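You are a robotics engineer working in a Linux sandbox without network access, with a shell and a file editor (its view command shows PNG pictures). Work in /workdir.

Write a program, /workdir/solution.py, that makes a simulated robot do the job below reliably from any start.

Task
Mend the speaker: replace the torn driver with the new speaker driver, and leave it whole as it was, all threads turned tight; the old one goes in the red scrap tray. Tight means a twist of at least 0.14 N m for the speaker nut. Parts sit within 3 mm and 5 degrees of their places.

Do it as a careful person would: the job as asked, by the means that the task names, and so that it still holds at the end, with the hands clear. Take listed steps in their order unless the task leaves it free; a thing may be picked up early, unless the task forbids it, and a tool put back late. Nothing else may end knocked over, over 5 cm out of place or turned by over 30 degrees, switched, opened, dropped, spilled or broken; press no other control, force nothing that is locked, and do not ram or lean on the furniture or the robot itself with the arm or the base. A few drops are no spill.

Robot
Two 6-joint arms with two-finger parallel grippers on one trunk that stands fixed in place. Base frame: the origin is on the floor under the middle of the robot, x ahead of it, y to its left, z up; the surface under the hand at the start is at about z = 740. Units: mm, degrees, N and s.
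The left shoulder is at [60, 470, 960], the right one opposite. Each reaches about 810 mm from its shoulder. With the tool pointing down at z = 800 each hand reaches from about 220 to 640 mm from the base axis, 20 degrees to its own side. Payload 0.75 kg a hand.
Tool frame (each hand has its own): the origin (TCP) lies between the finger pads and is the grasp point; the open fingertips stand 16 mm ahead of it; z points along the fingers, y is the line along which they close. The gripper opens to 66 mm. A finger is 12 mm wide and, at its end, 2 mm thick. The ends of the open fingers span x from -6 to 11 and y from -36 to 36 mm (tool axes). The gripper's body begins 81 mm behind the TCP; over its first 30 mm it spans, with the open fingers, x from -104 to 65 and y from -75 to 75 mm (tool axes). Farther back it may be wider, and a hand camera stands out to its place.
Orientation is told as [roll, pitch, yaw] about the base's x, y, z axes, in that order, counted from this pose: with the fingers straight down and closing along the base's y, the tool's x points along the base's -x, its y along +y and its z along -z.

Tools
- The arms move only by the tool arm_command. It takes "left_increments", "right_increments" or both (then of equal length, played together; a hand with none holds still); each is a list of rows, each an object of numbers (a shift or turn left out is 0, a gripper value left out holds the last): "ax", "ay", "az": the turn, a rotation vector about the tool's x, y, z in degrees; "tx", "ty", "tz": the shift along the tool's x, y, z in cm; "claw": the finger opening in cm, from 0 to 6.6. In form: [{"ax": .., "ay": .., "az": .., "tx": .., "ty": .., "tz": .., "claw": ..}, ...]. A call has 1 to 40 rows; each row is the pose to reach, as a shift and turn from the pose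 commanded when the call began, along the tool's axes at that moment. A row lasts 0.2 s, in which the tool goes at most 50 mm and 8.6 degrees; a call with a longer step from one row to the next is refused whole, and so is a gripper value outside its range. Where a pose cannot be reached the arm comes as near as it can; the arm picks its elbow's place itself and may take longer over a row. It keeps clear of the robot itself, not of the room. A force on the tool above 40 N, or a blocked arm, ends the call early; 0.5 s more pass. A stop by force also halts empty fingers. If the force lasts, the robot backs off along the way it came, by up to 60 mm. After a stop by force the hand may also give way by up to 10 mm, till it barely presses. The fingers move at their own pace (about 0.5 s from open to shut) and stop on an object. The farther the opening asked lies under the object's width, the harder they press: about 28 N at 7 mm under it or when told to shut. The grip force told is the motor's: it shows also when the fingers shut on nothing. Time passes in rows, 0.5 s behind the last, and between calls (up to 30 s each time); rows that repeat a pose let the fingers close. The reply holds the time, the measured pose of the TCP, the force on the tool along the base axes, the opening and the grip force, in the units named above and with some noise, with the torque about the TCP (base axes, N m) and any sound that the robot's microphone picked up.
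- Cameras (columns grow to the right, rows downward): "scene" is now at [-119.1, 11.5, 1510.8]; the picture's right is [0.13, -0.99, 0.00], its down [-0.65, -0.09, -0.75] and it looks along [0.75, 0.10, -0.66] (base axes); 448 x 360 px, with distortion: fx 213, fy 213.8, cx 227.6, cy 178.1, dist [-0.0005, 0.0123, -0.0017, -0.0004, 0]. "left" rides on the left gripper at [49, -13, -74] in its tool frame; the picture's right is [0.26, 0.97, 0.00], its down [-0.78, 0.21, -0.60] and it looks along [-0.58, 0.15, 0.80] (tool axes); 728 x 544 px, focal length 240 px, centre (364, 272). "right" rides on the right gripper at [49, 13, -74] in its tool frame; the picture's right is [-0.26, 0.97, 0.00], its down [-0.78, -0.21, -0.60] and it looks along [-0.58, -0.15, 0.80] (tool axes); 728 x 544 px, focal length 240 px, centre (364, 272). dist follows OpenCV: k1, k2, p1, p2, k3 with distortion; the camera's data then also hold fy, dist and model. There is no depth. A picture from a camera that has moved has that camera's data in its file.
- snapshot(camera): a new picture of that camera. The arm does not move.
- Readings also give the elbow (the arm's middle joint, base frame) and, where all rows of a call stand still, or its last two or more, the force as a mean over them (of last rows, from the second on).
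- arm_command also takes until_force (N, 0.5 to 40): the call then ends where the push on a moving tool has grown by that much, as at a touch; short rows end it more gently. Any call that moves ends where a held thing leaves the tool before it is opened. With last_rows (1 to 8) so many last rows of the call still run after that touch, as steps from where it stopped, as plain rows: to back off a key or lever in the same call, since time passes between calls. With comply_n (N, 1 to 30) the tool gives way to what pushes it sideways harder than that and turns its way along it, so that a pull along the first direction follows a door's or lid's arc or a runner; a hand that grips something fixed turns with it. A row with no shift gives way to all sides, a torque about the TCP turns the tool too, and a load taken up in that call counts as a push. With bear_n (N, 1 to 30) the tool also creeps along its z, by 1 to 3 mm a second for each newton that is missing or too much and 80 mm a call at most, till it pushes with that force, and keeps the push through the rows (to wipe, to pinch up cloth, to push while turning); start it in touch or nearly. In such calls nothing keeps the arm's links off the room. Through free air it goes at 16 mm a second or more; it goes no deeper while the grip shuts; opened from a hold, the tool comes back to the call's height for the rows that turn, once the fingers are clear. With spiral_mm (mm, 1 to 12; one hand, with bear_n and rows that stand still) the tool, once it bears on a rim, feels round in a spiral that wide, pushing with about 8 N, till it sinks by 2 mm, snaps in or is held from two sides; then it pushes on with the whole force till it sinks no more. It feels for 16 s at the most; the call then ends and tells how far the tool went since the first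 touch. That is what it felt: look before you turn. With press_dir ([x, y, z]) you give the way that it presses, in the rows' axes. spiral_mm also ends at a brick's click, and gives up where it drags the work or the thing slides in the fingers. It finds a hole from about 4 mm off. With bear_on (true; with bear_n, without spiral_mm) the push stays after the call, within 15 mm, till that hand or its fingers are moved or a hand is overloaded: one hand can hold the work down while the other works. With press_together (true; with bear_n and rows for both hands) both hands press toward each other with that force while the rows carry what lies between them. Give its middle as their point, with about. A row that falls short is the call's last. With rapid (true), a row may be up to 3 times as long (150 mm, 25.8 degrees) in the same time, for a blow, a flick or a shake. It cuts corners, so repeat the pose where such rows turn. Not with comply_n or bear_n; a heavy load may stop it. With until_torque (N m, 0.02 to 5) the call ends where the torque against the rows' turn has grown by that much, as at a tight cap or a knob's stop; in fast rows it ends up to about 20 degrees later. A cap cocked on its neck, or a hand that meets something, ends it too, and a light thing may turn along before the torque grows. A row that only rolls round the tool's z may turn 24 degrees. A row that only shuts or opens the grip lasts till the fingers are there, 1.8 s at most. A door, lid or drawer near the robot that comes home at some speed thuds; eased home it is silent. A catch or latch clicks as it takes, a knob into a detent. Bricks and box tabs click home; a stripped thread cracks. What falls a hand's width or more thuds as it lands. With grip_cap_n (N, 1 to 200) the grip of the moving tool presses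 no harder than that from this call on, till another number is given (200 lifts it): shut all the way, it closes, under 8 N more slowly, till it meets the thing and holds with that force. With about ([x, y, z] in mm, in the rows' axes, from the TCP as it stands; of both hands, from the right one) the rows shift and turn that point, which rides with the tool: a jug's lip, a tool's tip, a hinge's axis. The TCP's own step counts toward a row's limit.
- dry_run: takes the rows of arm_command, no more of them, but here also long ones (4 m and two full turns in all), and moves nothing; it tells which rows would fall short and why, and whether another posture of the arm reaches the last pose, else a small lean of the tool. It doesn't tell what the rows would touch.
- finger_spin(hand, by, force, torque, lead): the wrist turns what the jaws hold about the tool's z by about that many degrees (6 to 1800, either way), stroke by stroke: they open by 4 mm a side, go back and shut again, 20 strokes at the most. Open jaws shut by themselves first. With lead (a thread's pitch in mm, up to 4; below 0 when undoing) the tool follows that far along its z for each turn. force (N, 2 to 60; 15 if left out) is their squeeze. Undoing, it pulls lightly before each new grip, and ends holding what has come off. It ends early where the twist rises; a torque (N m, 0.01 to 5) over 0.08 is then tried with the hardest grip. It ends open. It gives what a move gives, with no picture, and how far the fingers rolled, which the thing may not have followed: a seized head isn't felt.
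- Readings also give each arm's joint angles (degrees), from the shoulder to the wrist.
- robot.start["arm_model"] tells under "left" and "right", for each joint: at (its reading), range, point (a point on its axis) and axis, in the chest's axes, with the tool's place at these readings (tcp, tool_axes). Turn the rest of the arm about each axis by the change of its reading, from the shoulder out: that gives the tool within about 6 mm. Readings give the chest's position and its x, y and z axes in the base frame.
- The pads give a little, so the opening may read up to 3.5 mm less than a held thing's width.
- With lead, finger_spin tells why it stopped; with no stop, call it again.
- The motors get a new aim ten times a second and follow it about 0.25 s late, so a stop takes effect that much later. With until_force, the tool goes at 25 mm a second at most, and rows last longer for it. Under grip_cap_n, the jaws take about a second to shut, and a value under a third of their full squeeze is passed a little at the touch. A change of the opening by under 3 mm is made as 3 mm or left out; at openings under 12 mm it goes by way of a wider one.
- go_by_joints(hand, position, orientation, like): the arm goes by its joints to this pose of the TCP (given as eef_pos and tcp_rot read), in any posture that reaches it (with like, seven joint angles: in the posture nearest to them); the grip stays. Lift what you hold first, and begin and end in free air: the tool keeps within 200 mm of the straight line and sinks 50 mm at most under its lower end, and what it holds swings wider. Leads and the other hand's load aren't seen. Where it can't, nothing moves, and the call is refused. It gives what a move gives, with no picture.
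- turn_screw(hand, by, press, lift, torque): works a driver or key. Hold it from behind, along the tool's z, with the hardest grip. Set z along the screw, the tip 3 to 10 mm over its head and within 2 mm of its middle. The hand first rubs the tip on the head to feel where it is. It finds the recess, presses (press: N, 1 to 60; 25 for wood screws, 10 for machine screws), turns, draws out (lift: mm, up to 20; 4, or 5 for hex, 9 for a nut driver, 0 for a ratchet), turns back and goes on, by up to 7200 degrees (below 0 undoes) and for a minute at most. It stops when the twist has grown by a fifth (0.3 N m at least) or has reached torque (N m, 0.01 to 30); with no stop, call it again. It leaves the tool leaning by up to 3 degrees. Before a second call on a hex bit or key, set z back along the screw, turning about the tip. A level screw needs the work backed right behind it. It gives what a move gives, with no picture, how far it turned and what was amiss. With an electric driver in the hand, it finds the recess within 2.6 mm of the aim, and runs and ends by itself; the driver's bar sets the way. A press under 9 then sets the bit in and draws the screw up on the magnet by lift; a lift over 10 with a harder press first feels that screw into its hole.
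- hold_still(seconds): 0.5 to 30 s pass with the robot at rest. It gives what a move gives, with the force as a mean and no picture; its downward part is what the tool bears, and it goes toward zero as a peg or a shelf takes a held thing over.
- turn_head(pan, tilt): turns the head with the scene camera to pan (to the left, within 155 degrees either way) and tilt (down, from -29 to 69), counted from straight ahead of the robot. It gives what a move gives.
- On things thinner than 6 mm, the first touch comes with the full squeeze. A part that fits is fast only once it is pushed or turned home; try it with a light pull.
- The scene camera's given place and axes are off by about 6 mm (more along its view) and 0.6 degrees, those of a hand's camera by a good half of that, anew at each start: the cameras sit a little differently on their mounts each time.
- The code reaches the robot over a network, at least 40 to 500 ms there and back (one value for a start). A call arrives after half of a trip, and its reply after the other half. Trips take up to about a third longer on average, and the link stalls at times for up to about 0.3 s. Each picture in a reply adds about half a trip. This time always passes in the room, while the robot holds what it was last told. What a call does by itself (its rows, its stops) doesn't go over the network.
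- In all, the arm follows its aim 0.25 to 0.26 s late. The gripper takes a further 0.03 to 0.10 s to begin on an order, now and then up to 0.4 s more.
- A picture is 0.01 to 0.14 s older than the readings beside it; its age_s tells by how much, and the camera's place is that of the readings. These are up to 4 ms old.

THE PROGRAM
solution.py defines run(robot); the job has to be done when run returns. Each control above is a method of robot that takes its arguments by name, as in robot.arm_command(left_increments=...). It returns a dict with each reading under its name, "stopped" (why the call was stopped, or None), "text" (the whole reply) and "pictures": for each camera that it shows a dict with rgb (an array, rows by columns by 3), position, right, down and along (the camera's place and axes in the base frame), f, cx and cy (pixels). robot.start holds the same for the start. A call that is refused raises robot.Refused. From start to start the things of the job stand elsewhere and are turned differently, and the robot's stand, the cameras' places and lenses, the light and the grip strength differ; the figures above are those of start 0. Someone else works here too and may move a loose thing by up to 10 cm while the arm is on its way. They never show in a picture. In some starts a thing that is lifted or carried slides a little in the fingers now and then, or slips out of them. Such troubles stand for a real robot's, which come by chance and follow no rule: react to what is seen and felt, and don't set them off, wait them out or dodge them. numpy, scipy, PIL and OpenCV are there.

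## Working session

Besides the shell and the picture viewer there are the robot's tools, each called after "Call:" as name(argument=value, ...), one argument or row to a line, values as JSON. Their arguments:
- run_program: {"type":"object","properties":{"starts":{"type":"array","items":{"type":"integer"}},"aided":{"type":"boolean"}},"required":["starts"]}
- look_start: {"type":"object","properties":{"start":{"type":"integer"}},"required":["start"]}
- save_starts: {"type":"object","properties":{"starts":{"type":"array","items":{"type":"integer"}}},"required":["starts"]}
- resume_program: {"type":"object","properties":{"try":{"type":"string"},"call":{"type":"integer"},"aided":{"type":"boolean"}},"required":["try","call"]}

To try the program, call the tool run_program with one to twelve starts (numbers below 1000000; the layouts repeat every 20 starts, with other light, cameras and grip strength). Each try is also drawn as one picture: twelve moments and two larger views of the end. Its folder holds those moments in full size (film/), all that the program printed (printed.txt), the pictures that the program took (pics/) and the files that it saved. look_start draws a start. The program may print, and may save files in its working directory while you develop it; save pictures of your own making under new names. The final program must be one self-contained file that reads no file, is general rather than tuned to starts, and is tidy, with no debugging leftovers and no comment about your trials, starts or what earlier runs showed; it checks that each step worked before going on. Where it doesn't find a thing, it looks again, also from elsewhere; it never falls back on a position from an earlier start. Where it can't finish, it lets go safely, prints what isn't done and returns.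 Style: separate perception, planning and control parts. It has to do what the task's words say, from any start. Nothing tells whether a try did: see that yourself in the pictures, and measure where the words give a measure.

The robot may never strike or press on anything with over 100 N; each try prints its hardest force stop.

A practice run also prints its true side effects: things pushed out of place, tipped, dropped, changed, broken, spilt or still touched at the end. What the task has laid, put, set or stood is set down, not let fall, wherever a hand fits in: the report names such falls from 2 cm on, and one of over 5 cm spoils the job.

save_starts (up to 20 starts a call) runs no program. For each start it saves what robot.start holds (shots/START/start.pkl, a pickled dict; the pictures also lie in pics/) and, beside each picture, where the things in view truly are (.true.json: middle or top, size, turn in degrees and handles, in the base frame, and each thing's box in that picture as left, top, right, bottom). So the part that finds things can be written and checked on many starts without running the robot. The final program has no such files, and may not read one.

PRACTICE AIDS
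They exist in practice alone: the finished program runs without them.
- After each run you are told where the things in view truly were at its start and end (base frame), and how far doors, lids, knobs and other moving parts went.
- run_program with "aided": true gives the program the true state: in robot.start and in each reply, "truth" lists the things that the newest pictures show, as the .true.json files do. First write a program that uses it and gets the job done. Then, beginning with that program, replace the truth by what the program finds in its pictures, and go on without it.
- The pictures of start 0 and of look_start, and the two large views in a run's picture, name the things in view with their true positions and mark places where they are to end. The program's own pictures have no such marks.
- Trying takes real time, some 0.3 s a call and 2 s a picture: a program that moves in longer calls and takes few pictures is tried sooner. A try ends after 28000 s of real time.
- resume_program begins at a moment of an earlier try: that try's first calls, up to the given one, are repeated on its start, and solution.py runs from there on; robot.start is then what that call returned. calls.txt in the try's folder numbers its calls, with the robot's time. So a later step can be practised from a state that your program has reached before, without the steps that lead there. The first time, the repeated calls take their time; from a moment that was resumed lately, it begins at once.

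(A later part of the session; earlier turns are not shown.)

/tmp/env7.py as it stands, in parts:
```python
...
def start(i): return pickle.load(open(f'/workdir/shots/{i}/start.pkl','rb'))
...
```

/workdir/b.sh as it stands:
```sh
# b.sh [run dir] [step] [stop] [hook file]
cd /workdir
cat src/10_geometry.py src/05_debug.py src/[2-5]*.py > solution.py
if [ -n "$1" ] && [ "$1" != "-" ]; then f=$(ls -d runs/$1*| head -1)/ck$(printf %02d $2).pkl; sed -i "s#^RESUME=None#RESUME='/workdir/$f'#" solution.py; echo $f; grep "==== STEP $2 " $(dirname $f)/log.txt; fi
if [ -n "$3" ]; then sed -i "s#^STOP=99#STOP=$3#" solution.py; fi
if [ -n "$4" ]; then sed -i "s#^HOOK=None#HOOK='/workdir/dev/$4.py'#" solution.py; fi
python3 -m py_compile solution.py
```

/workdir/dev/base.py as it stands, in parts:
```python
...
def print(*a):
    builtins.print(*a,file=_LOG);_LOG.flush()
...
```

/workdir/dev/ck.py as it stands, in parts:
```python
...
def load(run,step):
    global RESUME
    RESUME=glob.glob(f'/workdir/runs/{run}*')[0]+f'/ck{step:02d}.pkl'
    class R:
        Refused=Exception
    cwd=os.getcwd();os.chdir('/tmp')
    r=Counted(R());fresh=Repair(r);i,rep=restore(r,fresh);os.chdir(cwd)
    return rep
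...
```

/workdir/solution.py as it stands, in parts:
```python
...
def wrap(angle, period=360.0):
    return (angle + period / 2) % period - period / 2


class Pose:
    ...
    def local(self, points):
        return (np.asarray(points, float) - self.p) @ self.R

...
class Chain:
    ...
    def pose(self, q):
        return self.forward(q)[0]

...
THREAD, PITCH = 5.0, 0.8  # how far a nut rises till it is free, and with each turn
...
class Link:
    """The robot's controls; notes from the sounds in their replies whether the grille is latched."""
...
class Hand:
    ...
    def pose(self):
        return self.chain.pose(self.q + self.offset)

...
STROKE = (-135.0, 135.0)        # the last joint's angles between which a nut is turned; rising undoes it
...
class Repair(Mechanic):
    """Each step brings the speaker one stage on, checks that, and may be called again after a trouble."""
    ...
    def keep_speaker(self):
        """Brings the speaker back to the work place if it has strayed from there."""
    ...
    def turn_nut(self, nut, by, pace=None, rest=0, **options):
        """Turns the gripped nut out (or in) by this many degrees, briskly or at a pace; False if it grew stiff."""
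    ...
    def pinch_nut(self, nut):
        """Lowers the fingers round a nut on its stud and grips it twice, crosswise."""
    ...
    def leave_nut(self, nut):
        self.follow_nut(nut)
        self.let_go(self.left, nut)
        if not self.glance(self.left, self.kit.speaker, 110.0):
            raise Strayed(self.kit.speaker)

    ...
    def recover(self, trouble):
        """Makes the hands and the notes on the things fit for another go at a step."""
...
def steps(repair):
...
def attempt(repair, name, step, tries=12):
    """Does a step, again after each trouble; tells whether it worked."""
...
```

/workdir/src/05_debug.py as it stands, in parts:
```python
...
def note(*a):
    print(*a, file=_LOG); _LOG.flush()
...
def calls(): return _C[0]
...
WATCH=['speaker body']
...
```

```bash
cd /workdir; for r in 039_start154 039_start150 038_start120 038_start131 038_start132 039_start157; do f=runs/$r/log.txt; echo == $r; for s in 4 5; do awk "/==== STEP $s /,/==== STEP $((s+1)) /" $f | grep -B1 "   proud" | grep -v '^--' | head -4 | sed -E 's/lag=\[[^]]*\] //; s/t=[0-9.]+ //' | cut -c1-260; done; done; python3 - <<'E'
import json,glob
f=glob.glob('/workdir/shots/*/pics/*scene.true.json')[0];print(json.dumps(json.load(open(f)))[:900])
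E
grep -h "" runs/048_start161/printed.txt | tail -5; sed -n 338,357p solution.py
```

```text
== 039_start154
  l #85 n=14 p=[358.4  24.1 839.8] q6=134 F=[-0.4  0.2  2. ] T=[-0.23 -0.06 -0.07] w=20.9 g=33.0   <body 354.0 92.0 789.0 y-89.0 t0> <nut 352.0 162.0 826.0 y-89.0 t0> <nut 355.0 23.0 826.0 y-10.0 t0>
   proud 0.18 twist -0.07
  l #89 n=16 p=[357.8  22.3 841.6] q6=134 F=[ 1.8 -3.3  2.4] T=[ 0.17  0.07 -0.09] w=20.9 g=32.9 {'rapid': True}  <body 353.0 91.0 789.0 y-89.0 t0> <nut 351.0 161.0 826.0 y-89.0 t0> <nut 355.0 21.0 827.0 y-101.0 t0>
   proud 0.78 twist -0.09
  l #147 n=15 p=[341.4 158.7 839.4] q6=135 F=[ 4.6 -3.8  2.7] T=[ 0.11  0.11 -0.09] w=20.9 g=33.2   <body 343.0 89.0 789.0 y-87.0 t0> <nut 339.0 159.0 826.0 y-2.0 t0>
   proud 0.19 twist -0.09
  l #151 n=16 p=[340.8 161.3 840. ] q6=135 F=[ 1.4 -0.9  3.7] T=[ 0.16  0.2  -0.08] w=20.9 g=33.0 {'rapid': True}  <body 343.0 89.0 789.0 y-86.0 t0> <nut 338.0 159.0 827.0 y-94.0 t0>
   proud 0.79 twist -0.08
== 039_start150
  l #103 n=14 p=[365.1  29.1 840.6] q6=135 F=[ 3.5 -4.3  5.7] T=[-0.07 -0.13 -0.1 ] w=20.8 g=32.9   <body 366.0 102.0 789.0 y-88.0 t0> <nut 364.0 172.0 826.0 y-88.0 t0> <nut 368.0 32.0 826.0 y-12.0 t0>
   proud 0.17 twist -0.09
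  l #107 n=16 p=[362.6  28.4 840.6] q6=135 F=[ 0.  -2.2  3.7] T=[ 0.08  0.24 -0.1 ] w=20.8 g=32.9 {'rapid': True}  <body 360.0 100.0 789.0 y-86.0 t0> <nut 354.0 170.0 826.0 y-86.0 t0> <nut 365.0 30.0 827.0 y-104.0 t0>
   proud 0.77 twist -0.11
  l #162 n=14 p=[350.5 164.7 840.6] q6=135 F=[ 0.1 -0.6  7.9] T=[ 0.18  0.05 -0.14] w=20.8 g=32.8   <body 362.0 96.0 789.0 y-84.0 t0> <nut 354.0 165.0 826.0 y-2.0 t0>
   proud 0.18 twist -0.15
  l #166 n=16 p=[350.2 162.8 841. ] q6=135 F=[ 0.3 -1.6  4. ] T=[ 0.12  0.3  -0.06] w=20.8 g=32.2 {'rapid': True}  <body 362.0 96.0 789.0 y-84.0 t0> <nut 354.0 165.0 827.0 y-93.0 t0>
   proud 0.78 twist -0.08
== 038_start120
  l #102 n=14 p=[353.7  24.4 837.6] q6=134 F=[ 3.1 -4.5  0.4] T=[-0.14 -0.14 -0.12] w=20.8 g=33.4   <body 356.0 94.0 789.0 y-91.0 t0> <nut 356.0 164.0 826.0 y-91.0 t0> <nut 355.0 24.0 826.0 y-14.0 t0>
   proud 0.17 twist -0.12
  l #106 n=16 p=[351.7  24.9 841.1] q6=134 F=[-1.3 -1.   2.3] T=[-0.01 -0.02 -0.09] w=20.8 g=32.6 {'rapid': True}  <body 352.0 93.0 789.0 y-90.0 t0> <nut 353.0 163.0 826.0 y-90.0 t0> <nut 352.0 23.0 827.0 y-106.0 t0>
   proud 0.77 twist -0.09
  l #160 n=15 p=[343.1 167.6 840.1] q6=134 F=[-1.8  1.1  5.3] T=[-0.13 -0.09 -0.16] w=20.8 g=33.5   <body 349.0 92.0 789.0 y-87.0 t0> <nut 345.0 162.0 826.0 y-3.0 t0>
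   proud 0.19 twist -0.16
  l #164 n=16 p=[341.4 167.2 840.3] q6=134 F=[-1.5  1.6  0.6] T=[ 0.   -0.04 -0.12] w=20.8 g=33.5 {'rapid': True}  <body 348.0 94.0 789.0 y-87.0 t0> <nut 344.0 164.0 827.0 y-94.0 t0>
   proud 0.78 twist -0.12
== 038_start131
  l #83 n=13 p=[356.2  26.  840.2] q6=135 F=[ 1.7 -2.   6.8] T=[-0.17 -0.12 -0.05] w=20.7 g=33.1   <body 361.0 91.0 789.0 y-90.0 t0> <nut 361.0 161.0 826.0 y-90.0 t0> <nut 361.0 21.0 826.0 y-15.0 t0>
   proud 0.17 twist -0.06
  l #87 n=16 p=[353.1  25.6 838.6] q6=135 F=[ 3.1 -5.8  3. ] T=[ 0.16  0.1  -0.1 ] w=20.7 g=32.3 {'rapid': True}  <body 356.0 91.0 789.0 y-90.0 t0> <nut 356.0 161.0 826.0 y-90.0 t0> <nut 357.0 21.0 827.0 y-106.0 t0>
   proud 0.77 twist -0.09
  l #142 n=14 p=[341.1 164.6 840.8] q6=134 F=[ 1.4 -1.   6.5] T=[ 0.19  0.21 -0.1 ] w=20.7 g=33.1   <body 352.0 88.0 789.0 y-85.0 t0> <nut 346.0 158.0 826.0 y-5.0 t0>
   proud 0.18 twist -0.09
  l #146 n=16 p=[338.8 165.8 841.3] q6=135 F=[-0.7  1.9  7.7] T=[ 0.19  0.2  -0.1 ] w=20.7 g=33.0 {'rapid': True}  <body 351.0 90.0 790.0 y-84.0 t1> <nut 343.0 160.0 827.0 y-96.0 t1>
   proud 0.78 twist -0.09
== 038_start132
  l #82 n=14 p=[353.9  17.8 839. ] q6=134 F=[ 0.5 -2.   2.1] T=[-0.11 -0.23 -0.09] w=20.8 g=32.2   <body 357.0 85.0 789.0 y-90.0 t0> <nut 358.0 155.0 826.0 y-90.0 t0> <nut 357.0 15.0 826.0 y-12.0 t0>
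   proud 0.18 twist -0.1
  l #86 n=16 p=[350.4  17.9 839. ] q6=135 F=[ 0.5 -3.6  1.7] T=[ 0.08  0.18 -0.15] w=20.8 g=33.2 {'rapid': True}  <body 351.0 84.0 789.0 y-89.0 t0> <nut 350.0 154.0 826.0 y-89.0 t0> <nut 353.0 14.0 827.0 y-105.0 t0>
   proud 0.78 twist -0.14
  l #142 n=15 p=[340.9 156.7 838.7] q6=135 F=[ 0.9 -1.5  3.1] T=[-0.1   0.06 -0.1 ] w=20.8 g=32.9   <body 350.0 81.0 789.0 y-86.0 t0> <nut 345.0 151.0 826.0 y-2.0 t0>
   proud 0.19 twist -0.1
  l #146 n=16 p=[338.5 155.6 840.4] q6=135 F=[-2.3  1.7  3.9] T=[-0.07  0.12 -0.04] w=20.8 g=32.7 {'rapid': True}  <body 348.0 81.0 790.0 y-85.0 t0> <nut 342.0 150.0 827.0 y-94.0 t0>
   proud 0.79 twist -0.04
== 039_start157
  l #123 n=13 p=[346.   19.7 839.6] q6=135 F=[ 1.3 -2.4 -0.1] T=[-0.16 -0.16 -0.1 ] w=20.8 g=33.0   <body 363.0 91.0 789.0 y-94.0 t0> <nut 368.0 161.0 826.0 y-94.0 t0> <nut 358.0 22.0 826.0 y-19.0 t0>
   proud 0.17 twist -0.1
  l #127 n=16 p=[342.4  20.4 840.2] q6=135 F=[ 0.4 -1.4  2.9] T=[ 0.01  0.1  -0.04] w=20.8 g=32.8 {'rapid': True}  <body 353.0 90.0 789.0 y-90.0 t0> <nut 354.0 160.0 826.0 y-90.0 t0> <nut 353.0 20.0 827.0 y-112.0 t0>
   proud 0.77 twist -0.04
  l #180 n=14 p=[338.7 157.5 839.6] q6=134 F=[ 1.4 -3.2  4.1] T=[ 0.04  0.16 -0.1 ] w=20.8 g=33.5   <body 352.0 86.0 789.0 y-89.0 t0> <nut 351.0 156.0 826.0 y-10.0 t0>
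   proud 0.18 twist -0.1
  l #184 n=16 p=[337.1 160.9 840.7] q6=134 F=[-1.5  2.6  3.5] T=[-0.01  0.11 -0.09] w=20.8 g=33.3 {'rapid': True}  <body 351.0 88.0 789.0 y-88.0 t0> <nut 349.0 158.0 827.0 y-101.0 t0>
   proud 0.77 twist -0.09
{"time_s": 0.0, "things": [{"name": "speaker body", "centre": [476.0, 279.0, 789.0], "size": [180.0, 56.0, 79.0], "yaw": -107.0, "tilt": 0, "foot_top_z": [750.0, 829.0], "box": [137, 128, 177, 141]}, {"name": "speaker driver", "centre": [308.0, 161.0, 763.0], "size": [40.0, 40.0, 26.0], "yaw": -125.0, "tilt": 0, "foot_top_z": [750.0, 776.0], "box": [177, 155, 186, 165]}, {"name": "speaker grille", "centre": [476.0, 279.0, 817.0], "size": [180.0, 56.0, 42.0], "yaw": -107.0, "tilt": 0, "foot_top_z": [796.0, 838.0], "box": [131, 114, 176, 136]}, {"name": "red scrap tray", "top": [390.0, -284.0, 744.0], "size": [80.0, 90.0], "yaw": -111.0}, {"name": "work board", "centre": [463.0, 148.0, 745.0], "size": [630.0, 550.0, 10.0], "yaw": -92.0, "tilt": 0, "foot_top_z": [740.0, 750.0], "box": [108, 96, 255, 186]}, {"name": "speaker leaflet", "centre": [637.0, 141.0, 883.0], "size": [420.0, 193.0, 2
While fitting the new driver, the new driver slipped out of the fingers.
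While fitting the new driver, the new driver slipped out of the fingers.
While fitting the new driver, the new driver does not sit in its place.
While fitting the clamp plate, the clamp plate has slid to the fingertips.
The speaker is mended and the torn driver lies in the scrap tray.
# Perception: what the parts look like
# =============================================================================

TABLE, BOARD = 740.0, 750.0
TRAY_FLOOR = 4.0
SEAM = 46.0              # heights over the speaker's foot: where the grille meets the body,
DECK = 51.0              # the deck with the wells,
PLATE_SEAT = 61.0        # the underside of the clamp plate,
NUT_SEAT = 70.0          # its top,
STUD_TOP = 79.0          # and the tips of the studs
GRILLE_HEIGHT, PLATE_HEIGHT, DRIVER_HEIGHT, NUT_HEIGHT = 42.0, 9.0, 26.0, 12.0
FLANGE = 16.3            # where a driver's magnet ends and its flange begins
DRIVER_SEAT = PLATE_SEAT - DRIVER_HEIGHT
WELL_X, STUD_X = 27.0, 70.0
DOT_PITCH = 3.55         # of the holes in the grille's top
THREAD, PITCH = 5.0, 0.8  # how far a nut rises till it is free, and with each turn

SOLID, DARK, TEAL, BRIGHT, BRASS, BROWN, RED = range(7)
```

```bash
cd /workdir; sed -n 420,690p solution.py
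```

```text
def prism(layer, bottom, top, *section):
    """The silhouette of an upright piece; its section is given as for an edge."""
    corners, rows = np.vstack([edge("face", layer, z, *section).points for z in (bottom, top)]), []
    hull = ConvexHull(corners)
    for face, k in np.argwhere(hull.neighbors > np.arange(len(hull.neighbors))[:, None]):
        start, end = corners[np.delete(hull.simplices[face], k)]
        one, other = hull.equations[[face, hull.neighbors[face, k]], :3]
        out, count = one + other, int(np.linalg.norm(end - start) / 5) + 1
        if one @ other < 0.999:
            rows += [(start + (end - start) * (n + 0.5) / count, unit(end - start), -unit(out), unit(out),
                      (one - other) / np.linalg.norm(out), (top - bottom) / 2, layer, UP, 1.0) for n in range(count)]
    return Silhouette(*map(np.array, zip(*rows)))


def painted(outline):
    """Edges on a part's top, as a piece of its silhouette."""
    ups = np.tile(UP, (len(outline), 1))
    return Silhouette(outline.points, outline.tangents, outline.high, outline.low, 100 * ups,
                      outline.depth, outline.layer, -ups, np.full(len(ups), -0.35))


def edge(kind, layer, z, radius, half_x=None, half_y=None, depth=8.0):
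    """A level edge round a circle or a rounded rectangle.

    Kinds: "face" bounds a top, "hole" an opening in it, "far" a top where it stands out against
    the background, "foot" and "brim" the lower and upper end of a wall's colour.
    """
    straight = np.array([(half_x or radius) - radius, (half_y or radius) - radius])
    per_corner = int(np.clip(radius / 1.3, 3, 9))
    points, normals = [], []
    for quarter, corner in enumerate(([1, 1], [-1, 1], [-1, -1], [1, -1])):
        for angle in np.radians(90 * (quarter + (np.arange(per_corner) + 0.5) / per_corner)):
            normals.append([np.cos(angle), np.sin(angle)])
            points.append(straight * corner + radius * np.array(normals[-1]))
    for axis, spacing in ((0, 3.0), (1, 7.0)):
        length = straight[1 - axis]
        for sign in (1, -1):
            for along in np.linspace(-length, length, int(2 * length / spacing)):
                normals.append(np.roll([sign, 0], axis))
                points.append(np.roll([sign * (straight[axis] + radius), along], axis))
    count = len(points)
    out, up = np.c_[normals, np.zeros(count)], np.tile(UP, (count, 1))
    high, low, wall = {"face": (-out, out, 0 * out), "hole": (out, -out, 0 * out), "far": (-out, out, -out),
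                       "foot": (up, out, out), "brim": (-up, up, out)}[kind]
    return Outline(np.c_[points, np.full(count, z)], np.cross(UP, out), high, low, wall,
                   np.full(count, depth), np.full(count, layer))


def ends(outline):
    return outline[np.abs(outline.tangents[:, 1]) > 0.5]


def sides(outline):
    return outline[np.abs(outline.tangents[:, 1]) <= 0.5]


CASE = (6.0, 90.0, 27.8)
GRILLE = edge("far", DARK, GRILLE_HEIGHT - 1, *CASE, depth=20) + edge("foot", DARK, 0, *CASE, depth=20)
PLATE_TOP = (sides(edge("face", BRIGHT, PLATE_HEIGHT, 5.8, 83.0, 23.0))
             + ends(edge("far", BRIGHT, PLATE_HEIGHT, 5.8, 83.0, 23.0))
             + edge("hole", BRIGHT, PLATE_HEIGHT, 15.8, depth=5).at(WELL_X, 0)
             + edge("hole", BRIGHT, PLATE_HEIGHT, 15.8, depth=5).at(-WELL_X, 0))
PLATE = PLATE_TOP + edge("far", SOLID, PLATE_HEIGHT, 5.8, 83.0, 23.0) + edge("foot", SOLID, 0, 5.8, 83.0, 23.0)
NUT = edge("far", BRASS, NUT_HEIGHT - 0.5, 11.0, depth=6) + edge("foot", BRASS, 0.8, 11.0, depth=6)
CONE = (edge("hole", BRIGHT, DRIVER_HEIGHT - 0.8, 16.2, depth=2)
        + edge("face", BRIGHT, DRIVER_HEIGHT - 1.9, 5.1, depth=4))
DRIVER = CONE + edge("far", SOLID, DRIVER_HEIGHT - 0.6, 20.0, depth=10)
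TORN_FACE = edge("hole", BROWN, DRIVER_HEIGHT - 0.8, 16.2, depth=2)
TORN_TOP = TORN_FACE + edge("far", BROWN, DRIVER_HEIGHT - 0.4, 20.0, depth=2)
TORN = TORN_TOP + edge("foot", BROWN, FLANGE, 20.0, depth=2)
TRAY = edge("far", RED, 20.0, 8.0, 45.0, 50.0, depth=20) + edge("foot", RED, 0, 8.0, 45.0, 50.0, depth=15)

FOOT = edge("foot", TEAL, 0, *CASE, depth=20)
CLOSED = FOOT + edge("brim", TEAL, SEAM, *CASE, depth=20) + edge("far", DARK, SEAM + GRILLE_HEIGHT - 1, *CASE, depth=20)
NEAR_END = ends(edge("brim", TEAL, SEAM, 4.0, 87.3, 25.0, depth=6))
PLATED = FOOT + NEAR_END + PLATE_TOP.at(0, PLATE_SEAT)
BARE = (FOOT + NEAR_END + sides(edge("far", DARK, SEAM, 6.0, 89.5, 27.3, depth=20))
        + ends(edge("far", DARK, DECK - 0.7, 4.0, 87.3, 25.0, depth=20)))
WELL = edge("face", TEAL, DECK - 0.5, 14.2, depth=6)


class Shape:
    """A way in which a thing can lie: its looks, its size and how far over its foot the fingertips hold it.

    A tipped thing comes onto its next shape by a swing about its y axis.
    """

    def __init__(self, outline, size, tip_z=0.0, swing=0.0, then=None, veer=0.0):
        self.outline, self.tip_z = outline, tip_z
        self.swing, self.then, self.veer = swing, then, veer    # veer: how the next shape is turned against this one
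        self.half, self.height = np.array(size[:2]) / 2, size[2]
        self.brim = self.height                                 # up to where it has its full width
        self.width, self.round = size[1], size[0] == size[1]
        self.period = 360.0 if isinstance(outline, Silhouette) else 180.0
        self.play = 0.0 if self.round else 6.0 if max(size) > 60 else 90.0     # how roughly a sweep tells its yaw
        self.solid = (Solid.drum(self.half[0], 0, self.height, 1.0) if self.round
                      else Solid.box(*self.half, 0, self.height, 1.0))


def toppled(silhouette, rotation, middle, *handling, **more):
    """The shape of a part that has toppled by this rotation, centred under a point of its axis."""
    axes = turn(rotation)
    outline = silhouette.posed(Pose(-np.r_[middle * axes[:2, 2], (silhouette.points @ axes[2]).min()], axes))
    return Shape(outline, np.abs(outline.points).max(axis=0) * [2, 2, 1], *handling, **more)


def driver_shapes(outline, face, flange):
    """A driver stands on its magnet, lies on its side or rests on its flange, which has this colour."""
    size, magnet = (40, 40, DRIVER_HEIGHT), prism(DARK, 0, FLANGE, 13.7)
    magnet.cosine = np.sin(np.arctan2(FLANGE - magnet.points[:, 2] + 0.5, 12.0))
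    rim = prism(flange, FLANGE, DRIVER_HEIGHT - 0.6, 20.0)
    rim = rim[rim.tangents[:, 2] == 0]
    beside, behind = rim[::2], rim[:]
    beside.blind = unit(beside.points * [1, 1, 0])          # on its side, the flange shows well only beside the magnet
    beside.cosine = np.where(beside.points[:, 2] > FLANGE + 1, -1.0, 0.6)
    behind.blind, behind.cosine = unit(UP * 4 - rim.points), np.full(len(rim), 0.76)       # the magnet hides some of it
    upright = Shape(outline, size, 18.5)
    side = toppled(magnet + beside + painted(face), (0, -69, 0), 21.0, 10.5, 69.0, upright)
    flipped = (magnet + behind).posed(Pose(UP * DRIVER_HEIGHT, turn((0, 180, 0))))
    return [upright, side, Shape(flipped, size, 1.5, 90.0, side)]


def nut_shapes():
    upright, body = Shape(NUT, (22, 22, NUT_HEIGHT), 2.0), prism(BRASS, 0.4, NUT_HEIGHT - 0.4, 11.0)
    return [upright, toppled(body, (0, -90, 0), NUT_HEIGHT / 2, 7.0, 65.0, upright)]


def grille_shapes():
    """From its back and from its side alike, the grille gets onto its rim by way of its end."""
    size, body = (180, 56, GRILLE_HEIGHT), prism(DARK, 0, GRILLE_HEIGHT - 0.5, *CASE)
    upright = Shape(GRILLE, size, 10.0)
    end = toppled(body, (0, -90, 0), GRILLE_HEIGHT / 2, 140.0, 90.0, upright)
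    side = toppled(body, (90, 0, 0), GRILLE_HEIGHT / 2, 38.0, 90.0, end, veer=90.0)
    return [upright, Shape(GRILLE, size, 25.0, 90.0, end), side, end]


class Thing:
    """A thing of the job: how it lies and where it is. It has the attributes of its present shape."""

    def __init__(self, name, shapes, weight=0.0, seat=None):
        self.name, self.weight = name, weight
        self.shapes, self.shape = shapes, shapes[0]
        self.fallen = False                         # may it lie in any of its shapes?
        self.pose = None                            # where it stands; None while it is unseen, held or seated
        self.seat = seat and Pose(seat)             # its place in the speaker's frame
        self.seated = seat is not None
        self.proud = 0.0                            # how far over that place it stands
        self.base = self.perch = None               # what it lies loose on, and its pose in that thing's frame
        self.leads = []                             # where something unknown has shown while it was missing

    def __getattr__(self, name):
        return getattr(self.shape, name)


class Kit:
    """The things of the job, and which of them sit in the speaker."""

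    def __init__(self):
        self.speaker = Thing("speaker", [Shape(CLOSED, (180, 56, SEAM + GRILLE_HEIGHT), 33.0)], 7.5)
        self.grille = Thing("grille", grille_shapes(), 1.0, (0, 0, SEAM))
        self.plate = Thing("clamp plate", [Shape(PLATE, (166, 46, PLATE_HEIGHT), 1.5)], 0.5, (0, 0, PLATE_SEAT))
        self.nuts = [Thing("nut", nut_shapes(), 0.2, (x, 0, NUT_SEAT)) for x in (-STUD_X, STUD_X)]
        self.torn = Thing("torn driver", driver_shapes(TORN, TORN_FACE, BROWN), 0.5)
        self.spare = Thing("new driver", driver_shapes(DRIVER, CONE, SOLID), 0.5)
        self.tray = Thing("scrap tray", [Shape(TRAY, (90, 100, 20.0))])
        self.things = [self.speaker, self.grille, self.plate, *self.nuts, self.torn, self.spare, self.tray]

    def where(self, thing):
        inside = thing.seat.raised(thing.proud) if thing.seated else thing.perch
        return self.anchor(thing).pose @ inside if inside else thing.pose

    def anchor(self, thing):
        """What has to be seen to know where this thing is."""
        return thing if thing.pose else thing.base or self.speaker

    def standing(self, *but):
        return [thing for thing in self.things if thing.pose is not None and thing not in but]

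    def footprints(self, *but):
        return [(thing, thing.pose) for thing in self.standing(*but)]

    def loose(self, *but):
        """The things that stand on their own or lie on another, with their poses."""
        return [(thing, self.where(thing)) for thing in self.things
                if thing not in but and (thing.pose or thing.base and thing.base.pose)]

    def screens(self, *but):
        """The solids that may hide something, with their poses."""
        return [(thing.solid, pose) for thing, pose in self.loose(*but)]

    def likes(self, part):
        """The solids, with their poses, of what sits in the speaker and could be taken for this part."""
        if part is self.spare and part.seat:
            return [(Solid.drum(24.0, 0, DRIVER_HEIGHT + 2), self.speaker.pose @ Pose(part.seat.p * [-1, 1, 1]))]
        return [(Solid.drum(15.0, 0, NUT_HEIGHT + 3), self.where(nut)) for nut in self.nuts
                if nut.seated and nut is not part and part in self.nuts]

    def twin_at(self, thing, point):
        """Does another thing of the same looks lie at about this point?"""
        return any(other.name == thing.name and np.linalg.norm((other.pose.p - point)[:2]) < 25
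                   for other in self.standing(thing))

    def bases(self, part, point):
        """What a part that has fallen at this point may have come to lie on."""
        return [base for base in [self.speaker] * bool(part.seat) + [self.grille] + [self.plate] * part.round
                if base.pose and not base.swing and base.solid.gaps(base.pose, [*point[:2], BOARD]) < part.half[1] + 40]

    def landings(self, part, base):
        """The ways in which a part may lie on a base, lean on it or lie beside it, as poses in the base's frame."""
        if base is not self.speaker:
            levels = [base.height]
        elif part.round:
            levels = [NUT_SEAT, STUD_TOP] if part in self.nuts else [DECK, PLATE_SEAT]
        else:
            levels = np.arange(part.seat.p[2], STUD_TOP + 6, 14)
        slopes = [turn((0, slope, 0)) for slope in range(-39, 40, 13) if not part.round]
        rolls = [turn((roll, 0, 0)) for roll in (-70, -45, 45, 70) if part is self.plate]
        return ([Pose(UP * level) for level in levels]
                + [Pose(UP * (np.abs(axes[2, :2]) @ part.half), axes) for axes in slopes + rolls])

    def rests_on(self, part, base, pose):
        """Would a part, with this pose in the frame of a base, lie on it or lean on it?"""
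        top = part.seat.p[2] if base is self.speaker else base.height
        touching = base.solid.gaps(Pose(), pose.apply(part.outline.points)).min() < 8
        return ((np.abs(pose.p[:2]) < base.half + 5).all() and pose.p[2] > top - (6 if part.round else 4)
                or not part.round and touching and pose.p[2] > 8 and pose.tilt > 6)

    def best_lead(self, thing):
        """Where something unknown has shown most often since this was last asked; None if nowhere."""
        leads, thing.leads = np.array(thing.leads), []
        groups = [leads[np.linalg.norm(leads - lead, axis=1) < 22] for lead in leads]
        return Pose(max(groups, key=len).mean(axis=0)) if groups else None

    def set_well(self, x):
        """Notes which well holds the torn driver."""
        self.torn.seat = self.spare.seat = Pose((x, 0, DRIVER_SEAT))
        self.set_seated(self.torn, True)

    def set_seated(self, thing, seated):
        """Notes that a part has gone into the speaker or come out, which changes the speaker's looks."""
        thing.seated, thing.pose, thing.base, thing.perch = seated, None, None, None
        looks = CLOSED if self.grille.seated else PLATED if self.plate.seated else BARE
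        if looks is BARE and self.torn.seat:
            x = self.torn.seat.p[0]
            well = (TORN_TOP.at(x, DRIVER_SEAT) if self.torn.seated
                    else CONE.at(x, DRIVER_SEAT) if self.spare.seated else WELL.at(x, 0))
            looks = BARE + CONE.at(-x, DRIVER_SEAT) + well
        self.speaker.shape.outline, self.speaker.shape.brim = looks, SEAM + GRILLE_HEIGHT * self.grille.seated

    def lodge(self, part, base, pose):
        """Notes where a part has come to lie, in the frame of a base: in its seat, or loose."""
        if base is self.speaker:
            error, nut = pose.p - part.seat.p, part in self.nuts
            aside, above, tilt = (6.0, THREAD + 2, 25.0) if nut else (3.0, 3.0, 6.5)
            self.set_seated(part, np.linalg.norm(error[:2]) < aside and error[2] < above and pose.tilt < tilt)
            if abs(error[2] - part.proud) > 2 or not part.seated:
                part.proud = float(np.clip(error[2], 0, nut * THREAD))
        if not part.seated:
            part.base, part.perch = base, pose


# =============================================================================
# Perception: finding a part in a picture
# =============================================================================

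BOARD_COLOUR = np.array([120.0, 155.0, 134.0])


def ramp(values, low, high):
    return np.clip((values - low) / (high - low), 0, 1)
```

```bash
cd /workdir; cat > dev/hseat.py <<'E'
TH={};LAST={};Q=[None]
A,B=kit.nuts;NAME={A:'A',B:'B'}
_call=Link.call
def call(self,control,**a):
    rep=_call(self,control,**a)
    T=rep.get('truth') or [];body=[t for t in T if t['name']=='speaker body']
    q=rep['left_joint angles'][6];dq=0 if Q[0] is None else q-Q[0];Q[0]=q
    if body and kit.speaker.pose:
        b=body[0]
        for t in T:
            if t['name']=='speaker nut' and 823<t['centre'][2]<834 and 60<np.hypot(*(np.array(t['centre'][:2])-b['centre'][:2]))<80:
                n=A if kit.speaker.pose.local(np.array(t['centre']))[0]<0 else B
                rel=t['yaw']-b['yaw']
                ex=dq if rep['left_grip_width']<25 and np.hypot(*(np.array(rep['left_eef_pos'][:2])-t['centre'][:2]))<35 else 0
                if n in LAST: TH[n]-=wrap(rel-LAST[n]-ex)+ex
                else: TH[n]=0.0
                LAST[n]=rel
    return rep
Link.call=call
_fit=Repair.fit
def fit(self,part,ledges):
    _fit(self,part,ledges)
    if part in kit.nuts: TH[part]=-2250.0;note('EXP set down',NAME[part])
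Repair.fit=fit
L=repair.left;AT=[None]
def state(): return ' '.join(f"{NAME[n]}={TH.get(n,np.nan):.0f}" for n in (A,B))
def on(n):
    if AT[0] is n: return
    off();repair.keep_speaker()
    for k in range(4):
        try: repair.pinch_nut(n);break
        except Trouble as t: note('EXP trouble',t);repair.recover(t)
    AT[0]=n
def off():
    if AT[0]: n,AT[0]=AT[0],None;repair.leave_nut(n)
def regrip(n,angle):
    try: repair.regrip(n,angle)
    except Trouble as t:
        note('EXP trouble',t);AT[0]=None;on(n);repair.regrip(n,angle)
def go(n,target):
    on(n)
    for k in range(14):
        by=TH[n]-target
        if abs(by)<7: break
        room=STROKE[1]-L.q[5] if by>0 else L.q[5]-STROKE[0]
        if room<min(abs(by),80): regrip(n,STROKE[0] if by>0 else STROKE[1]);room=265
        before=TH[n];by=np.sign(by)*min(abs(by),room)
        slow=abs(by)<130 or (by>0 and TH[n]>-40)
        if slow: by=np.clip(by,-130,130)
        repair.turn_nut(n,by,6.0 if slow else None);n.proud=max(0,-TH[n]*PITCH/360)
        note('EXP go',NAME[n],target,state(),f"tw {L.twist:.2f}")
        if abs(TH[n]-before)<0.3*abs(by) and abs(by)>15: break
def feel(n,count,step=-5.0,goes=1,until=None):
    for g in range(goes):
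        on(n);regrip(n,STROKE[1] if step<0 else STROKE[0]);s=state();out=[];w=L.opening;c=L.pads;b=TH[n]
        for k in range(count):
            repair.turn_nut(n,step,3.0,4);out.append(f"{TH[n]:.0f}:{L.twist*100:.0f}")
            if L.opening<w-0.9 or (until is not None and TH[n]>=until): break
        n.proud=max(0,-TH[n]*PITCH/360)
        note('EXP feel',NAME[n],s,'|',' '.join(out))
        if np.linalg.norm((L.pads-c)[:2])>4: off()
        if until is not None and TH[n]>=until or (g and abs(TH[n]-b)<6): break
def do(upto):
    for i,(name,step) in enumerate(steps(repair)[:upto]):
        note('==== STEP',i,name,'call',calls(),'real',round(time.time()-_T0),state());attempt(repair,name,step)
WATCH[1:]=['speaker nut','driver clamp']
x=[t for t in robot.start['truth'] if t['name']=='speaker body'][0]['centre'][0]
E=int(np.argmin(np.abs(np.array([326,448,412,507,399,519])-x)))+1
note('EXP',E)
try:
  if E<=4: do(3)
  if E==1:
    feel(A,12,3.0);go(A,-200);go(A,-70);feel(A,22,goes=3);feel(B,14,goes=2)
  if E==2:
    go(A,-720);feel(B,16,goes=3);go(A,-240);feel(A,26,goes=4)
  if E==3:
    go(A,-225);go(B,-225);go(B,-70);feel(B,22,goes=3);feel(A,26,goes=4)
  if E==4:
    go(A,-720);go(B,-200);go(B,-90);feel(B,24,goes=3);go(B,-60);go(A,-150);feel(A,26,goes=3);feel(B,20,goes=3)
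  if E==5:
    do(14);go(B,-120);feel(B,26,goes=3);go(B,-100);go(A,-200);feel(A,26,goes=4);feel(B,22,goes=3)
  if E==6:
    do(14);go(A,-200);go(B,-110);feel(A,26,until=-75);feel(B,20,until=-50);feel(A,20,until=-40);feel(B,20,goes=2);feel(A,20,goes=2)
except Exception: note('EXP',traceback.format_exc())
note('EXP end',state())
E
sh b.sh - 0 -1 hseat; grep -n "^STOP\|^HOOK" solution.py
```

```text
253:STOP=-1
254:HOOK='/workdir/dev/hseat.py'
```

Call:
run_program(
  starts=[212,213,215,217,214,216],
  aided=true,
)

```text
start 212: the program ran to its end; ended at 11 s after 14 calls; force stops 0; side effects: none; picture: runs/050_start212/film.png
truly, at the start (base frame, mm): speaker body middle [326.0, 106.0, 789.0], turned -88.0 degrees; speaker driver middle [393.0, 342.0, 763.0], turned -19.0 degrees; speaker grille middle [326.0, 106.0, 817.0], turned -88.0 degrees; red scrap tray top [322.0, -188.0, 744.0], turned -74.0 degrees; work board middle [461.0, 208.0, 745.0], turned -88.0 degrees; speaker leaflet middle [635.0, 213.0, 883.0], turned -88.0 degrees; scrap tray middle [322.0, -188.0, 750.0], turned -74.0 degrees
truly, at the end (base frame, mm): speaker body middle [326.0, 106.0, 789.0], turned -88.0 degrees; speaker driver middle [393.0, 342.0, 763.0], turned -19.0 degrees; speaker grille middle [326.0, 106.0, 817.0], turned -88.0 degrees; red scrap tray top [322.0, -188.0, 744.0], turned -74.0 degrees; scrap tray middle [322.0, -188.0, 750.0], turned -74.0 degrees; work board middle [461.0, 208.0, 745.0], turned -88.0 degrees; speaker leaflet middle [635.0, 213.0, 883.0], turned -88.0 degrees
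 finding the speaker and the new driver, 'left_joint angles'.
While finding the speaker and the new driver, 'left_joint angles'.
While finding the speaker and the new driver, 'left_joint angles'.
While finding the speaker and the new driver, 'left_joint angles'.
While finding the speaker and the new driver, 'left_joint angles'.
While finding the speaker and the new driver, 'left_joint angles'.
While finding the speaker and the new driver, 'left_joint angles'.
While finding the speaker and the new driver, 'left_joint angles'.
While finding the speaker and the new driver, 'left_joint angles'.
While bringing the speaker within reach of both hands, the speaker is out of reach.
While bringing the speaker within reach of both hands, the speaker is out of reach.
While bringing the speaker within reach of both hands, the speaker is out of reach.
While bringing the speaker within reach of both hands, the speaker is out of reach.
While bringing the speaker within reach of both hands, the speaker is out of reach.
While bringing the speaker within reach of both hands, the speaker is out of reach.
While bringing the speaker within reach of both hands, the speaker is out of reach.
While bringing the speaker within reach of both hands, the speaker is out of reach.
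While bringing the speaker within reach of both hands, the speaker is out of reach.
While bringing the speaker within reach of both hands, the speaker is out of reach.
While bringing the speaker within reach of both hands, the speaker is out of reach.
While bringing the speaker within reach of both hands, the speaker is out of reach.
While taking the grille off, 'NoneType' object has no attribute 'p'.
While taking the grille off, 'NoneType' object has no attribute 'p'.
While taking the grille off, 'NoneType' object has no attribute 'p'.
While taking the grille off, 'NoneType' object has no attribute 'p'.
While taking the grille off, 'NoneType' object has no attribute 'p'.
While taking the grille off, 'NoneType' object has no attribute 'p'.
While taking the grille off, 'NoneType' object has no attribute 'p'.
While taking the grille off, 'NoneType' object has no attribute 'p'.
While taking the grille off, 'NoneType' object has no attribute 'p'.
While taking the grille off, 'NoneType' object has no attribute 'p'.
While taking the grille off, 'NoneType' object has no attribute 'p'.
While taking the grille off, 'NoneType' object has no attribute 'p'.
The speaker is mended and the torn driver lies in the scrap tray.

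start 213: the program ran to its end; ended at 10 s after 14 calls; force stops 0; side effects: none; picture: runs/050_start213/film.png
truly, at the start (base frame, mm): speaker body middle [448.0, 166.0, 789.0], turned -133.0 degrees; speaker driver middle [498.0, -118.0, 763.0], turned -148.0 degrees; speaker grille middle [448.0, 166.0, 817.0], turned -133.0 degrees; red scrap tray top [436.0, -394.0, 744.0], turned -122.0 degrees; work board middle [521.0, 68.0, 745.0], turned -86.0 degrees; speaker leaflet middle [695.0, 81.0, 883.0], turned -86.0 degrees
truly, at the end (base frame, mm): speaker body middle [448.0, 166.0, 789.0], turned -133.0 degrees; speaker driver middle [498.0, -118.0, 763.0], turned -148.0 degrees; speaker grille middle [448.0, 166.0, 817.0], turned -133.0 degrees; red scrap tray top [436.0, -394.0, 744.0], turned -122.0 degrees; scrap tray middle [436.0, -394.0, 750.0], turned -122.0 degrees
 finding the speaker and the new driver, 'left_joint angles'.
While finding the speaker and the new driver, 'left_joint angles'.
While finding the speaker and the new driver, 'left_joint angles'.
While finding the speaker and the new driver, 'left_joint angles'.
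While finding the speaker and the new driver, 'left_joint angles'.
While finding the speaker and the new driver, 'left_joint angles'.
While finding the speaker and the new driver, 'left_joint angles'.
While finding the speaker and the new driver, 'left_joint angles'.
While finding the speaker and the new driver, 'left_joint angles'.
While bringing the speaker within reach of both hands, the speaker is out of reach.
While bringing the speaker within reach of both hands, the speaker is out of reach.
While bringing the speaker within reach of both hands, the speaker is out of reach.
While bringing the speaker within reach of both hands, the speaker is out of reach.
While bringing the speaker within reach of both hands, the speaker is out of reach.
While bringing the speaker within reach of both hands, the speaker is out of reach.
While bringing the speaker within reach of both hands, the speaker is out of reach.
While bringing the speaker within reach of both hands, the speaker is out of reach.
While bringing the speaker within reach of both hands, the speaker is out of reach.
While bringing the speaker within reach of both hands, the speaker is out of reach.
While bringing the speaker within reach of both hands, the speaker is out of reach.
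While bringing the speaker within reach of both hands, the speaker is out of reach.
While taking the grille off, 'NoneType' object has no attribute 'p'.
While taking the grille off, 'NoneType' object has no attribute 'p'.
While taking the grille off, 'NoneType' object has no attribute 'p'.
While taking the grille off, 'NoneType' object has no attribute 'p'.
While taking the grille off, 'NoneType' object has no attribute 'p'.
While taking the grille off, 'NoneType' object has no attribute 'p'.
While taking the grille off, 'NoneType' object has no attribute 'p'.
While taking the grille off, 'NoneType' object has no attribute 'p'.
While taking the grille off, 'NoneType' object has no attribute 'p'.
While taking the grille off, 'NoneType' object has no attribute 'p'.
While taking the grille off, 'NoneType' object has no attribute 'p'.
While taking the grille off, 'NoneType' object has no attribute 'p'.
The speaker is mended and the torn driver lies in the scrap tray.

start 215: the program ran to its end; ended at 14 s after 14 calls; force stops 0; side effects: none; picture: runs/050_start215/film.png
truly, at the start (base frame, mm): speaker body middle [412.0, 229.0, 789.0], turned -65.0 degrees; speaker driver middle [476.0, 20.0, 763.0], turned -113.0 degrees; speaker grille middle [412.0, 229.0, 817.0], turned -65.0 degrees; red scrap tray top [545.0, -238.0, 744.0], turned -90.0 degrees; scrap tray middle [545.0, -238.0, 750.0], turned -90.0 degrees; work board middle [577.0, 169.0, 745.0], turned -86.0 degrees
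truly, at the end (base frame, mm): speaker body middle [412.0, 229.0, 789.0], turned -65.0 degrees; speaker driver middle [476.0, 20.0, 763.0], turned -113.0 degrees; speaker grille middle [412.0, 229.0, 817.0], turned -65.0 degrees; red scrap tray top [545.0, -238.0, 744.0], turned -90.0 degrees; scrap tray middle [545.0, -238.0, 750.0], turned -90.0 degrees
 finding the speaker and the new driver, 'left_joint angles'.
While finding the speaker and the new driver, 'left_joint angles'.
While finding the speaker and the new driver, 'left_joint angles'.
While finding the speaker and the new driver, 'left_joint angles'.
While finding the speaker and the new driver, 'left_joint angles'.
While finding the speaker and the new driver, 'left_joint angles'.
While finding the speaker and the new driver, 'left_joint angles'.
While finding the speaker and the new driver, 'left_joint angles'.
While finding the speaker and the new driver, 'left_joint angles'.
While bringing the speaker within reach of both hands, the speaker is out of reach.
While bringing the speaker within reach of both hands, the speaker is out of reach.
While bringing the speaker within reach of both hands, the speaker is out of reach.
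While bringing the speaker within reach of both hands, the speaker is out of reach.
While bringing the speaker within reach of both hands, the speaker is out of reach.
While bringing the speaker within reach of both hands, the speaker is out of reach.
While bringing the speaker within reach of both hands, the speaker is out of reach.
While bringing the speaker within reach of both hands, the speaker is out of reach.
While bringing the speaker within reach of both hands, the speaker is out of reach.
While bringing the speaker within reach of both hands, the speaker is out of reach.
While bringing the speaker within reach of both hands, the speaker is out of reach.
While bringing the speaker within reach of both hands, the speaker is out of reach.
While taking the grille off, 'NoneType' object has no attribute 'p'.
While taking the grille off, 'NoneType' object has no attribute 'p'.
While taking the grille off, 'NoneType' object has no attribute 'p'.
While taking the grille off, 'NoneType' object has no attribute 'p'.
While taking the grille off, 'NoneType' object has no attribute 'p'.
While taking the grille off, 'NoneType' object has no attribute 'p'.
While taking the grille off, 'NoneType' object has no attribute 'p'.
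While taking the grille off, 'NoneType' object has no attribute 'p'.
While taking the grille off, 'NoneType' object has no attribute 'p'.
While taking the grille off, 'NoneType' object has no attribute 'p'.
While taking the grille off, 'NoneType' object has no attribute 'p'.
While taking the grille off, 'NoneType' object has no attribute 'p'.
The speaker is mended and the torn driver lies in the scrap tray.

start 217: the program ran to its end; ended at 10 s after 14 calls; force stops 0; side effects: none; picture: runs/050_start217/film.png
truly, at the start (base frame, mm): speaker body middle [507.0, 184.0, 789.0], turned -58.0 degrees; speaker driver middle [583.0, 17.0, 763.0], turned -85.0 degrees; speaker grille middle [507.0, 184.0, 817.0], turned -58.0 degrees; red scrap tray top [589.0, -324.0, 744.0], turned -87.0 degrees; work board middle [547.0, 97.0, 745.0], turned -86.0 degrees; scrap tray middle [589.0, -324.0, 750.0], turned -87.0 degrees; speaker leaflet middle [720.0, 108.0, 883.0], turned -86.0 degrees
truly, at the end (base frame, mm): speaker body middle [507.0, 184.0, 789.0], turned -58.0 degrees; speaker driver middle [583.0, 17.0, 763.0], turned -85.0 degrees; speaker grille middle [507.0, 184.0, 817.0], turned -58.0 degrees; red scrap tray top [589.0, -324.0, 744.0], turned -87.0 degrees; scrap tray middle [589.0, -324.0, 750.0], turned -87.0 degrees
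 finding the speaker and the new driver, 'left_joint angles'.
While finding the speaker and the new driver, 'left_joint angles'.
While finding the speaker and the new driver, 'left_joint angles'.
While finding the speaker and the new driver, 'left_joint angles'.
While finding the speaker and the new driver, 'left_joint angles'.
While finding the speaker and the new driver, 'left_joint angles'.
While finding the speaker and the new driver, 'left_joint angles'.
While finding the speaker and the new driver, 'left_joint angles'.
While finding the speaker and the new driver, 'left_joint angles'.
While bringing the speaker within reach of both hands, the speaker is out of reach.
While bringing the speaker within reach of both hands, the speaker is out of reach.
While bringing the speaker within reach of both hands, the speaker is out of reach.
While bringing the speaker within reach of both hands, the speaker is out of reach.
While bringing the speaker within reach of both hands, the speaker is out of reach.
While bringing the speaker within reach of both hands, the speaker is out of reach.
While bringing the speaker within reach of both hands, the speaker is out of reach.
While bringing the speaker within reach of both hands, the speaker is out of reach.
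While bringing the speaker within reach of both hands, the speaker is out of reach.
While bringing the speaker within reach of both hands, the speaker is out of reach.
While bringing the speaker within reach of both hands, the speaker is out of reach.
While bringing the speaker within reach of both hands, the speaker is out of reach.
While taking the grille off, 'NoneType' object has no attribute 'p'.
While taking the grille off, 'NoneType' object has no attribute 'p'.
While taking the grille off, 'NoneType' object has no attribute 'p'.
While taking the grille off, 'NoneType' object has no attribute 'p'.
While taking the grille off, 'NoneType' object has no attribute 'p'.
While taking the grille off, 'NoneType' object has no attribute 'p'.
While taking the grille off, 'NoneType' object has no attribute 'p'.
While taking the grille off, 'NoneType' object has no attribute 'p'.
While taking the grille off, 'NoneType' object has no attribute 'p'.
While taking the grille off, 'NoneType' object has no attribute 'p'.
While taking the grille off, 'NoneType' object has no attribute 'p'.
While taking the grille off, 'NoneType' object has no attribute 'p'.
The speaker is mended and the torn driver lies in the scrap tray.

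start 214: the program ran to its end; ended at 25 s after 38 calls; force stops 0; side effects: none; picture: runs/050_start214/film.png
truly, at the start (base frame, mm): speaker body middle [399.0, 286.0, 789.0], turned -73.0 degrees; speaker driver middle [452.0, 108.0, 763.0], turned 46.0 degrees; speaker grille middle [399.0, 286.0, 817.0], turned -73.0 degrees; red scrap tray top [566.0, -235.0, 744.0], turned -117.0 degrees; work board middle [495.0, 175.0, 745.0], turned -90.0 degrees; speaker leaflet middle [669.0, 175.0, 883.0], turned -90.0 degrees
truly, at the end (base frame, mm): speaker body middle [399.0, 286.0, 789.0], turned -73.0 degrees; speaker driver middle [452.0, 108.0, 763.0], turned 46.0 degrees; speaker grille middle [399.0, 286.0, 817.0], turned -73.0 degrees; red scrap tray top [566.0, -235.0, 744.0], turned -117.0 degrees; scrap tray middle [566.0, -235.0, 750.0], turned -117.0 degrees; work board middle [495.0, 175.0, 745.0], turned -90.0 degrees
Pose'.
While fitting the clamp plate, unsupported operand type(s) for @: 'NoneType' and 'Pose'.
While fitting the clamp plate, unsupported operand type(s) for @: 'NoneType' and 'Pose'.
While fitting the clamp plate, unsupported operand type(s) for @: 'NoneType' and 'Pose'.
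While starting the first nut, unsupported operand type(s) for @: 'NoneType' and 'Pose'.
While starting the first nut, unsupported operand type(s) for @: 'NoneType' and 'Pose'.
While starting the first nut, unsupported operand type(s) for @: 'NoneType' and 'Pose'.
While starting the first nut, unsupported operand type(s) for @: 'NoneType' and 'Pose'.
While starting the first nut, unsupported operand type(s) for @: 'NoneType' and 'Pose'.
While starting the first nut, unsupported operand type(s) for @: 'NoneType' and 'Pose'.
While starting the first nut, unsupported operand type(s) for @: 'NoneType' and 'Pose'.
While starting the first nut, unsupported operand type(s) for @: 'NoneType' and 'Pose'.
While starting the first nut, unsupported operand type(s) for @: 'NoneType' and 'Pose'.
While starting the first nut, unsupported operand type(s) for @: 'NoneType' and 'Pose'.
While starting the first nut, unsupported operand type(s) for @: 'NoneType' and 'Pose'.
While starting the first nut, unsupported operand type(s) for @: 'NoneType' and 'Pose'.
While screwing the second nut on, unsupported operand type(s) for @: 'NoneType' and 'Pose'.
While screwing the second nut on, unsupported operand type(s) for @: 'NoneType' and 'Pose'.
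While screwing the second nut on, unsupported operand type(s) for @: 'NoneType' and 'Pose'.
While screwing the second nut on, unsupported operand type(s) for @: 'NoneType' and 'Pose'.
While screwing the second nut on, unsupported operand type(s) for @: 'NoneType' and 'Pose'.
While screwing the second nut on, unsupported operand type(s) for @: 'NoneType' and 'Pose'.
While screwing the second nut on, unsupported operand type(s) for @: 'NoneType' and 'Pose'.
While screwing the second nut on, unsupported operand type(s) for @: 'NoneType' and 'Pose'.
While screwing the second nut on, unsupported operand type(s) for @: 'NoneType' and 'Pose'.
While screwing the second nut on, unsupported operand type(s) for @: 'NoneType' and 'Pose'.
While screwing the second nut on, unsupported operand type(s) for @: 'NoneType' and 'Pose'.
While screwing the second nut on, unsupported operand type(s) for @: 'NoneType' and 'Pose'.
The speaker is mended and the torn driver lies in the scrap tray.

start 216: the program ran to its end; ended at 32 s after 38 calls; force stops 0; side effects: none; picture: runs/050_start216/film.png
truly, at the start (base frame, mm): speaker body middle [519.0, 265.0, 789.0], turned -69.0 degrees; speaker driver middle [402.0, 249.0, 763.0], turned -121.0 degrees; speaker grille middle [519.0, 265.0, 817.0], turned -69.0 degrees; red scrap tray top [532.0, -178.0, 744.0], turned -85.0 degrees; work board middle [526.0, 268.0, 745.0], turned -89.0 degrees; speaker leaflet middle [700.0, 272.0, 883.0], turned -89.0 degrees; scrap tray middle [532.0, -178.0, 750.0], turned -85.0 degrees
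truly, at the end (base frame, mm): speaker body middle [519.0, 265.0, 789.0], turned -69.0 degrees; speaker driver middle [402.0, 249.0, 763.0], turned -121.0 degrees; speaker grille middle [519.0, 265.0, 817.0], turned -69.0 degrees; red scrap tray top [532.0, -178.0, 744.0], turned -85.0 degrees; work board middle [526.0, 268.0, 745.0], turned -89.0 degrees; scrap tray middle [532.0, -178.0, 750.0], turned -85.0 degrees; speaker leaflet middle [700.0, 272.0, 883.0], turned -89.0 degrees
Pose'.
While fitting the clamp plate, unsupported operand type(s) for @: 'NoneType' and 'Pose'.
While fitting the clamp plate, unsupported operand type(s) for @: 'NoneType' and 'Pose'.
While fitting the clamp plate, unsupported operand type(s) for @: 'NoneType' and 'Pose'.
While starting the first nut, unsupported operand type(s) for @: 'NoneType' and 'Pose'.
While starting the first nut, unsupported operand type(s) for @: 'NoneType' and 'Pose'.
While starting the first nut, unsupported operand type(s) for @: 'NoneType' and 'Pose'.
While starting the first nut, unsupported operand type(s) for @: 'NoneType' and 'Pose'.
While starting the first nut, unsupported operand type(s) for @: 'NoneType' and 'Pose'.
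While starting the first nut, unsupported operand type(s) for @: 'NoneType' and 'Pose'.
While starting the first nut, unsupported operand type(s) for @: 'NoneType' and 'Pose'.
While starting the first nut, unsupported operand type(s) for @: 'NoneType' and 'Pose'.
While starting the first nut, unsupported operand type(s) for @: 'NoneType' and 'Pose'.
While starting the first nut, unsupported operand type(s) for @: 'NoneType' and 'Pose'.
While starting the first nut, unsupported operand type(s) for @: 'NoneType' and 'Pose'.
While starting the first nut, unsupported operand type(s) for @: 'NoneType' and 'Pose'.
While screwing the second nut on, unsupported operand type(s) for @: 'NoneType' and 'Pose'.
While screwing the second nut on, unsupported operand type(s) for @: 'NoneType' and 'Pose'.
While screwing the second nut on, unsupported operand type(s) for @: 'NoneType' and 'Pose'.
While screwing the second nut on, unsupported operand type(s) for @: 'NoneType' and 'Pose'.
While screwing the second nut on, unsupported operand type(s) for @: 'NoneType' and 'Pose'.
While screwing the second nut on, unsupported operand type(s) for @: 'NoneType' and 'Pose'.
While screwing the second nut on, unsupported operand type(s) for @: 'NoneType' and 'Pose'.
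While screwing the second nut on, unsupported operand type(s) for @: 'NoneType' and 'Pose'.
While screwing the second nut on, unsupported operand type(s) for @: 'NoneType' and 'Pose'.
While screwing the second nut on, unsupported operand type(s) for @: 'NoneType' and 'Pose'.
While screwing the second nut on, unsupported operand type(s) for @: 'NoneType' and 'Pose'.
While screwing the second nut on, unsupported operand type(s) for @: 'NoneType' and 'Pose'.
The speaker is mended and the torn driver lies in the scrap tray.
```

```bash
cd /workdir; python3 - <<'E'
p='dev/hseat.py';s=open(p).read()
s=s.replace("    T=rep.get('truth') or [];body","    if 'left_joint angles' not in rep: return rep\n    T=rep.get('truth') or [];body")
s=s.replace("state());attempt(repair,name,step)","state());assert attempt(repair,name,step,6)")
open(p,'w').write(s)
E
sh b.sh - 0 -1 hseat
```

```text
(no output)
```

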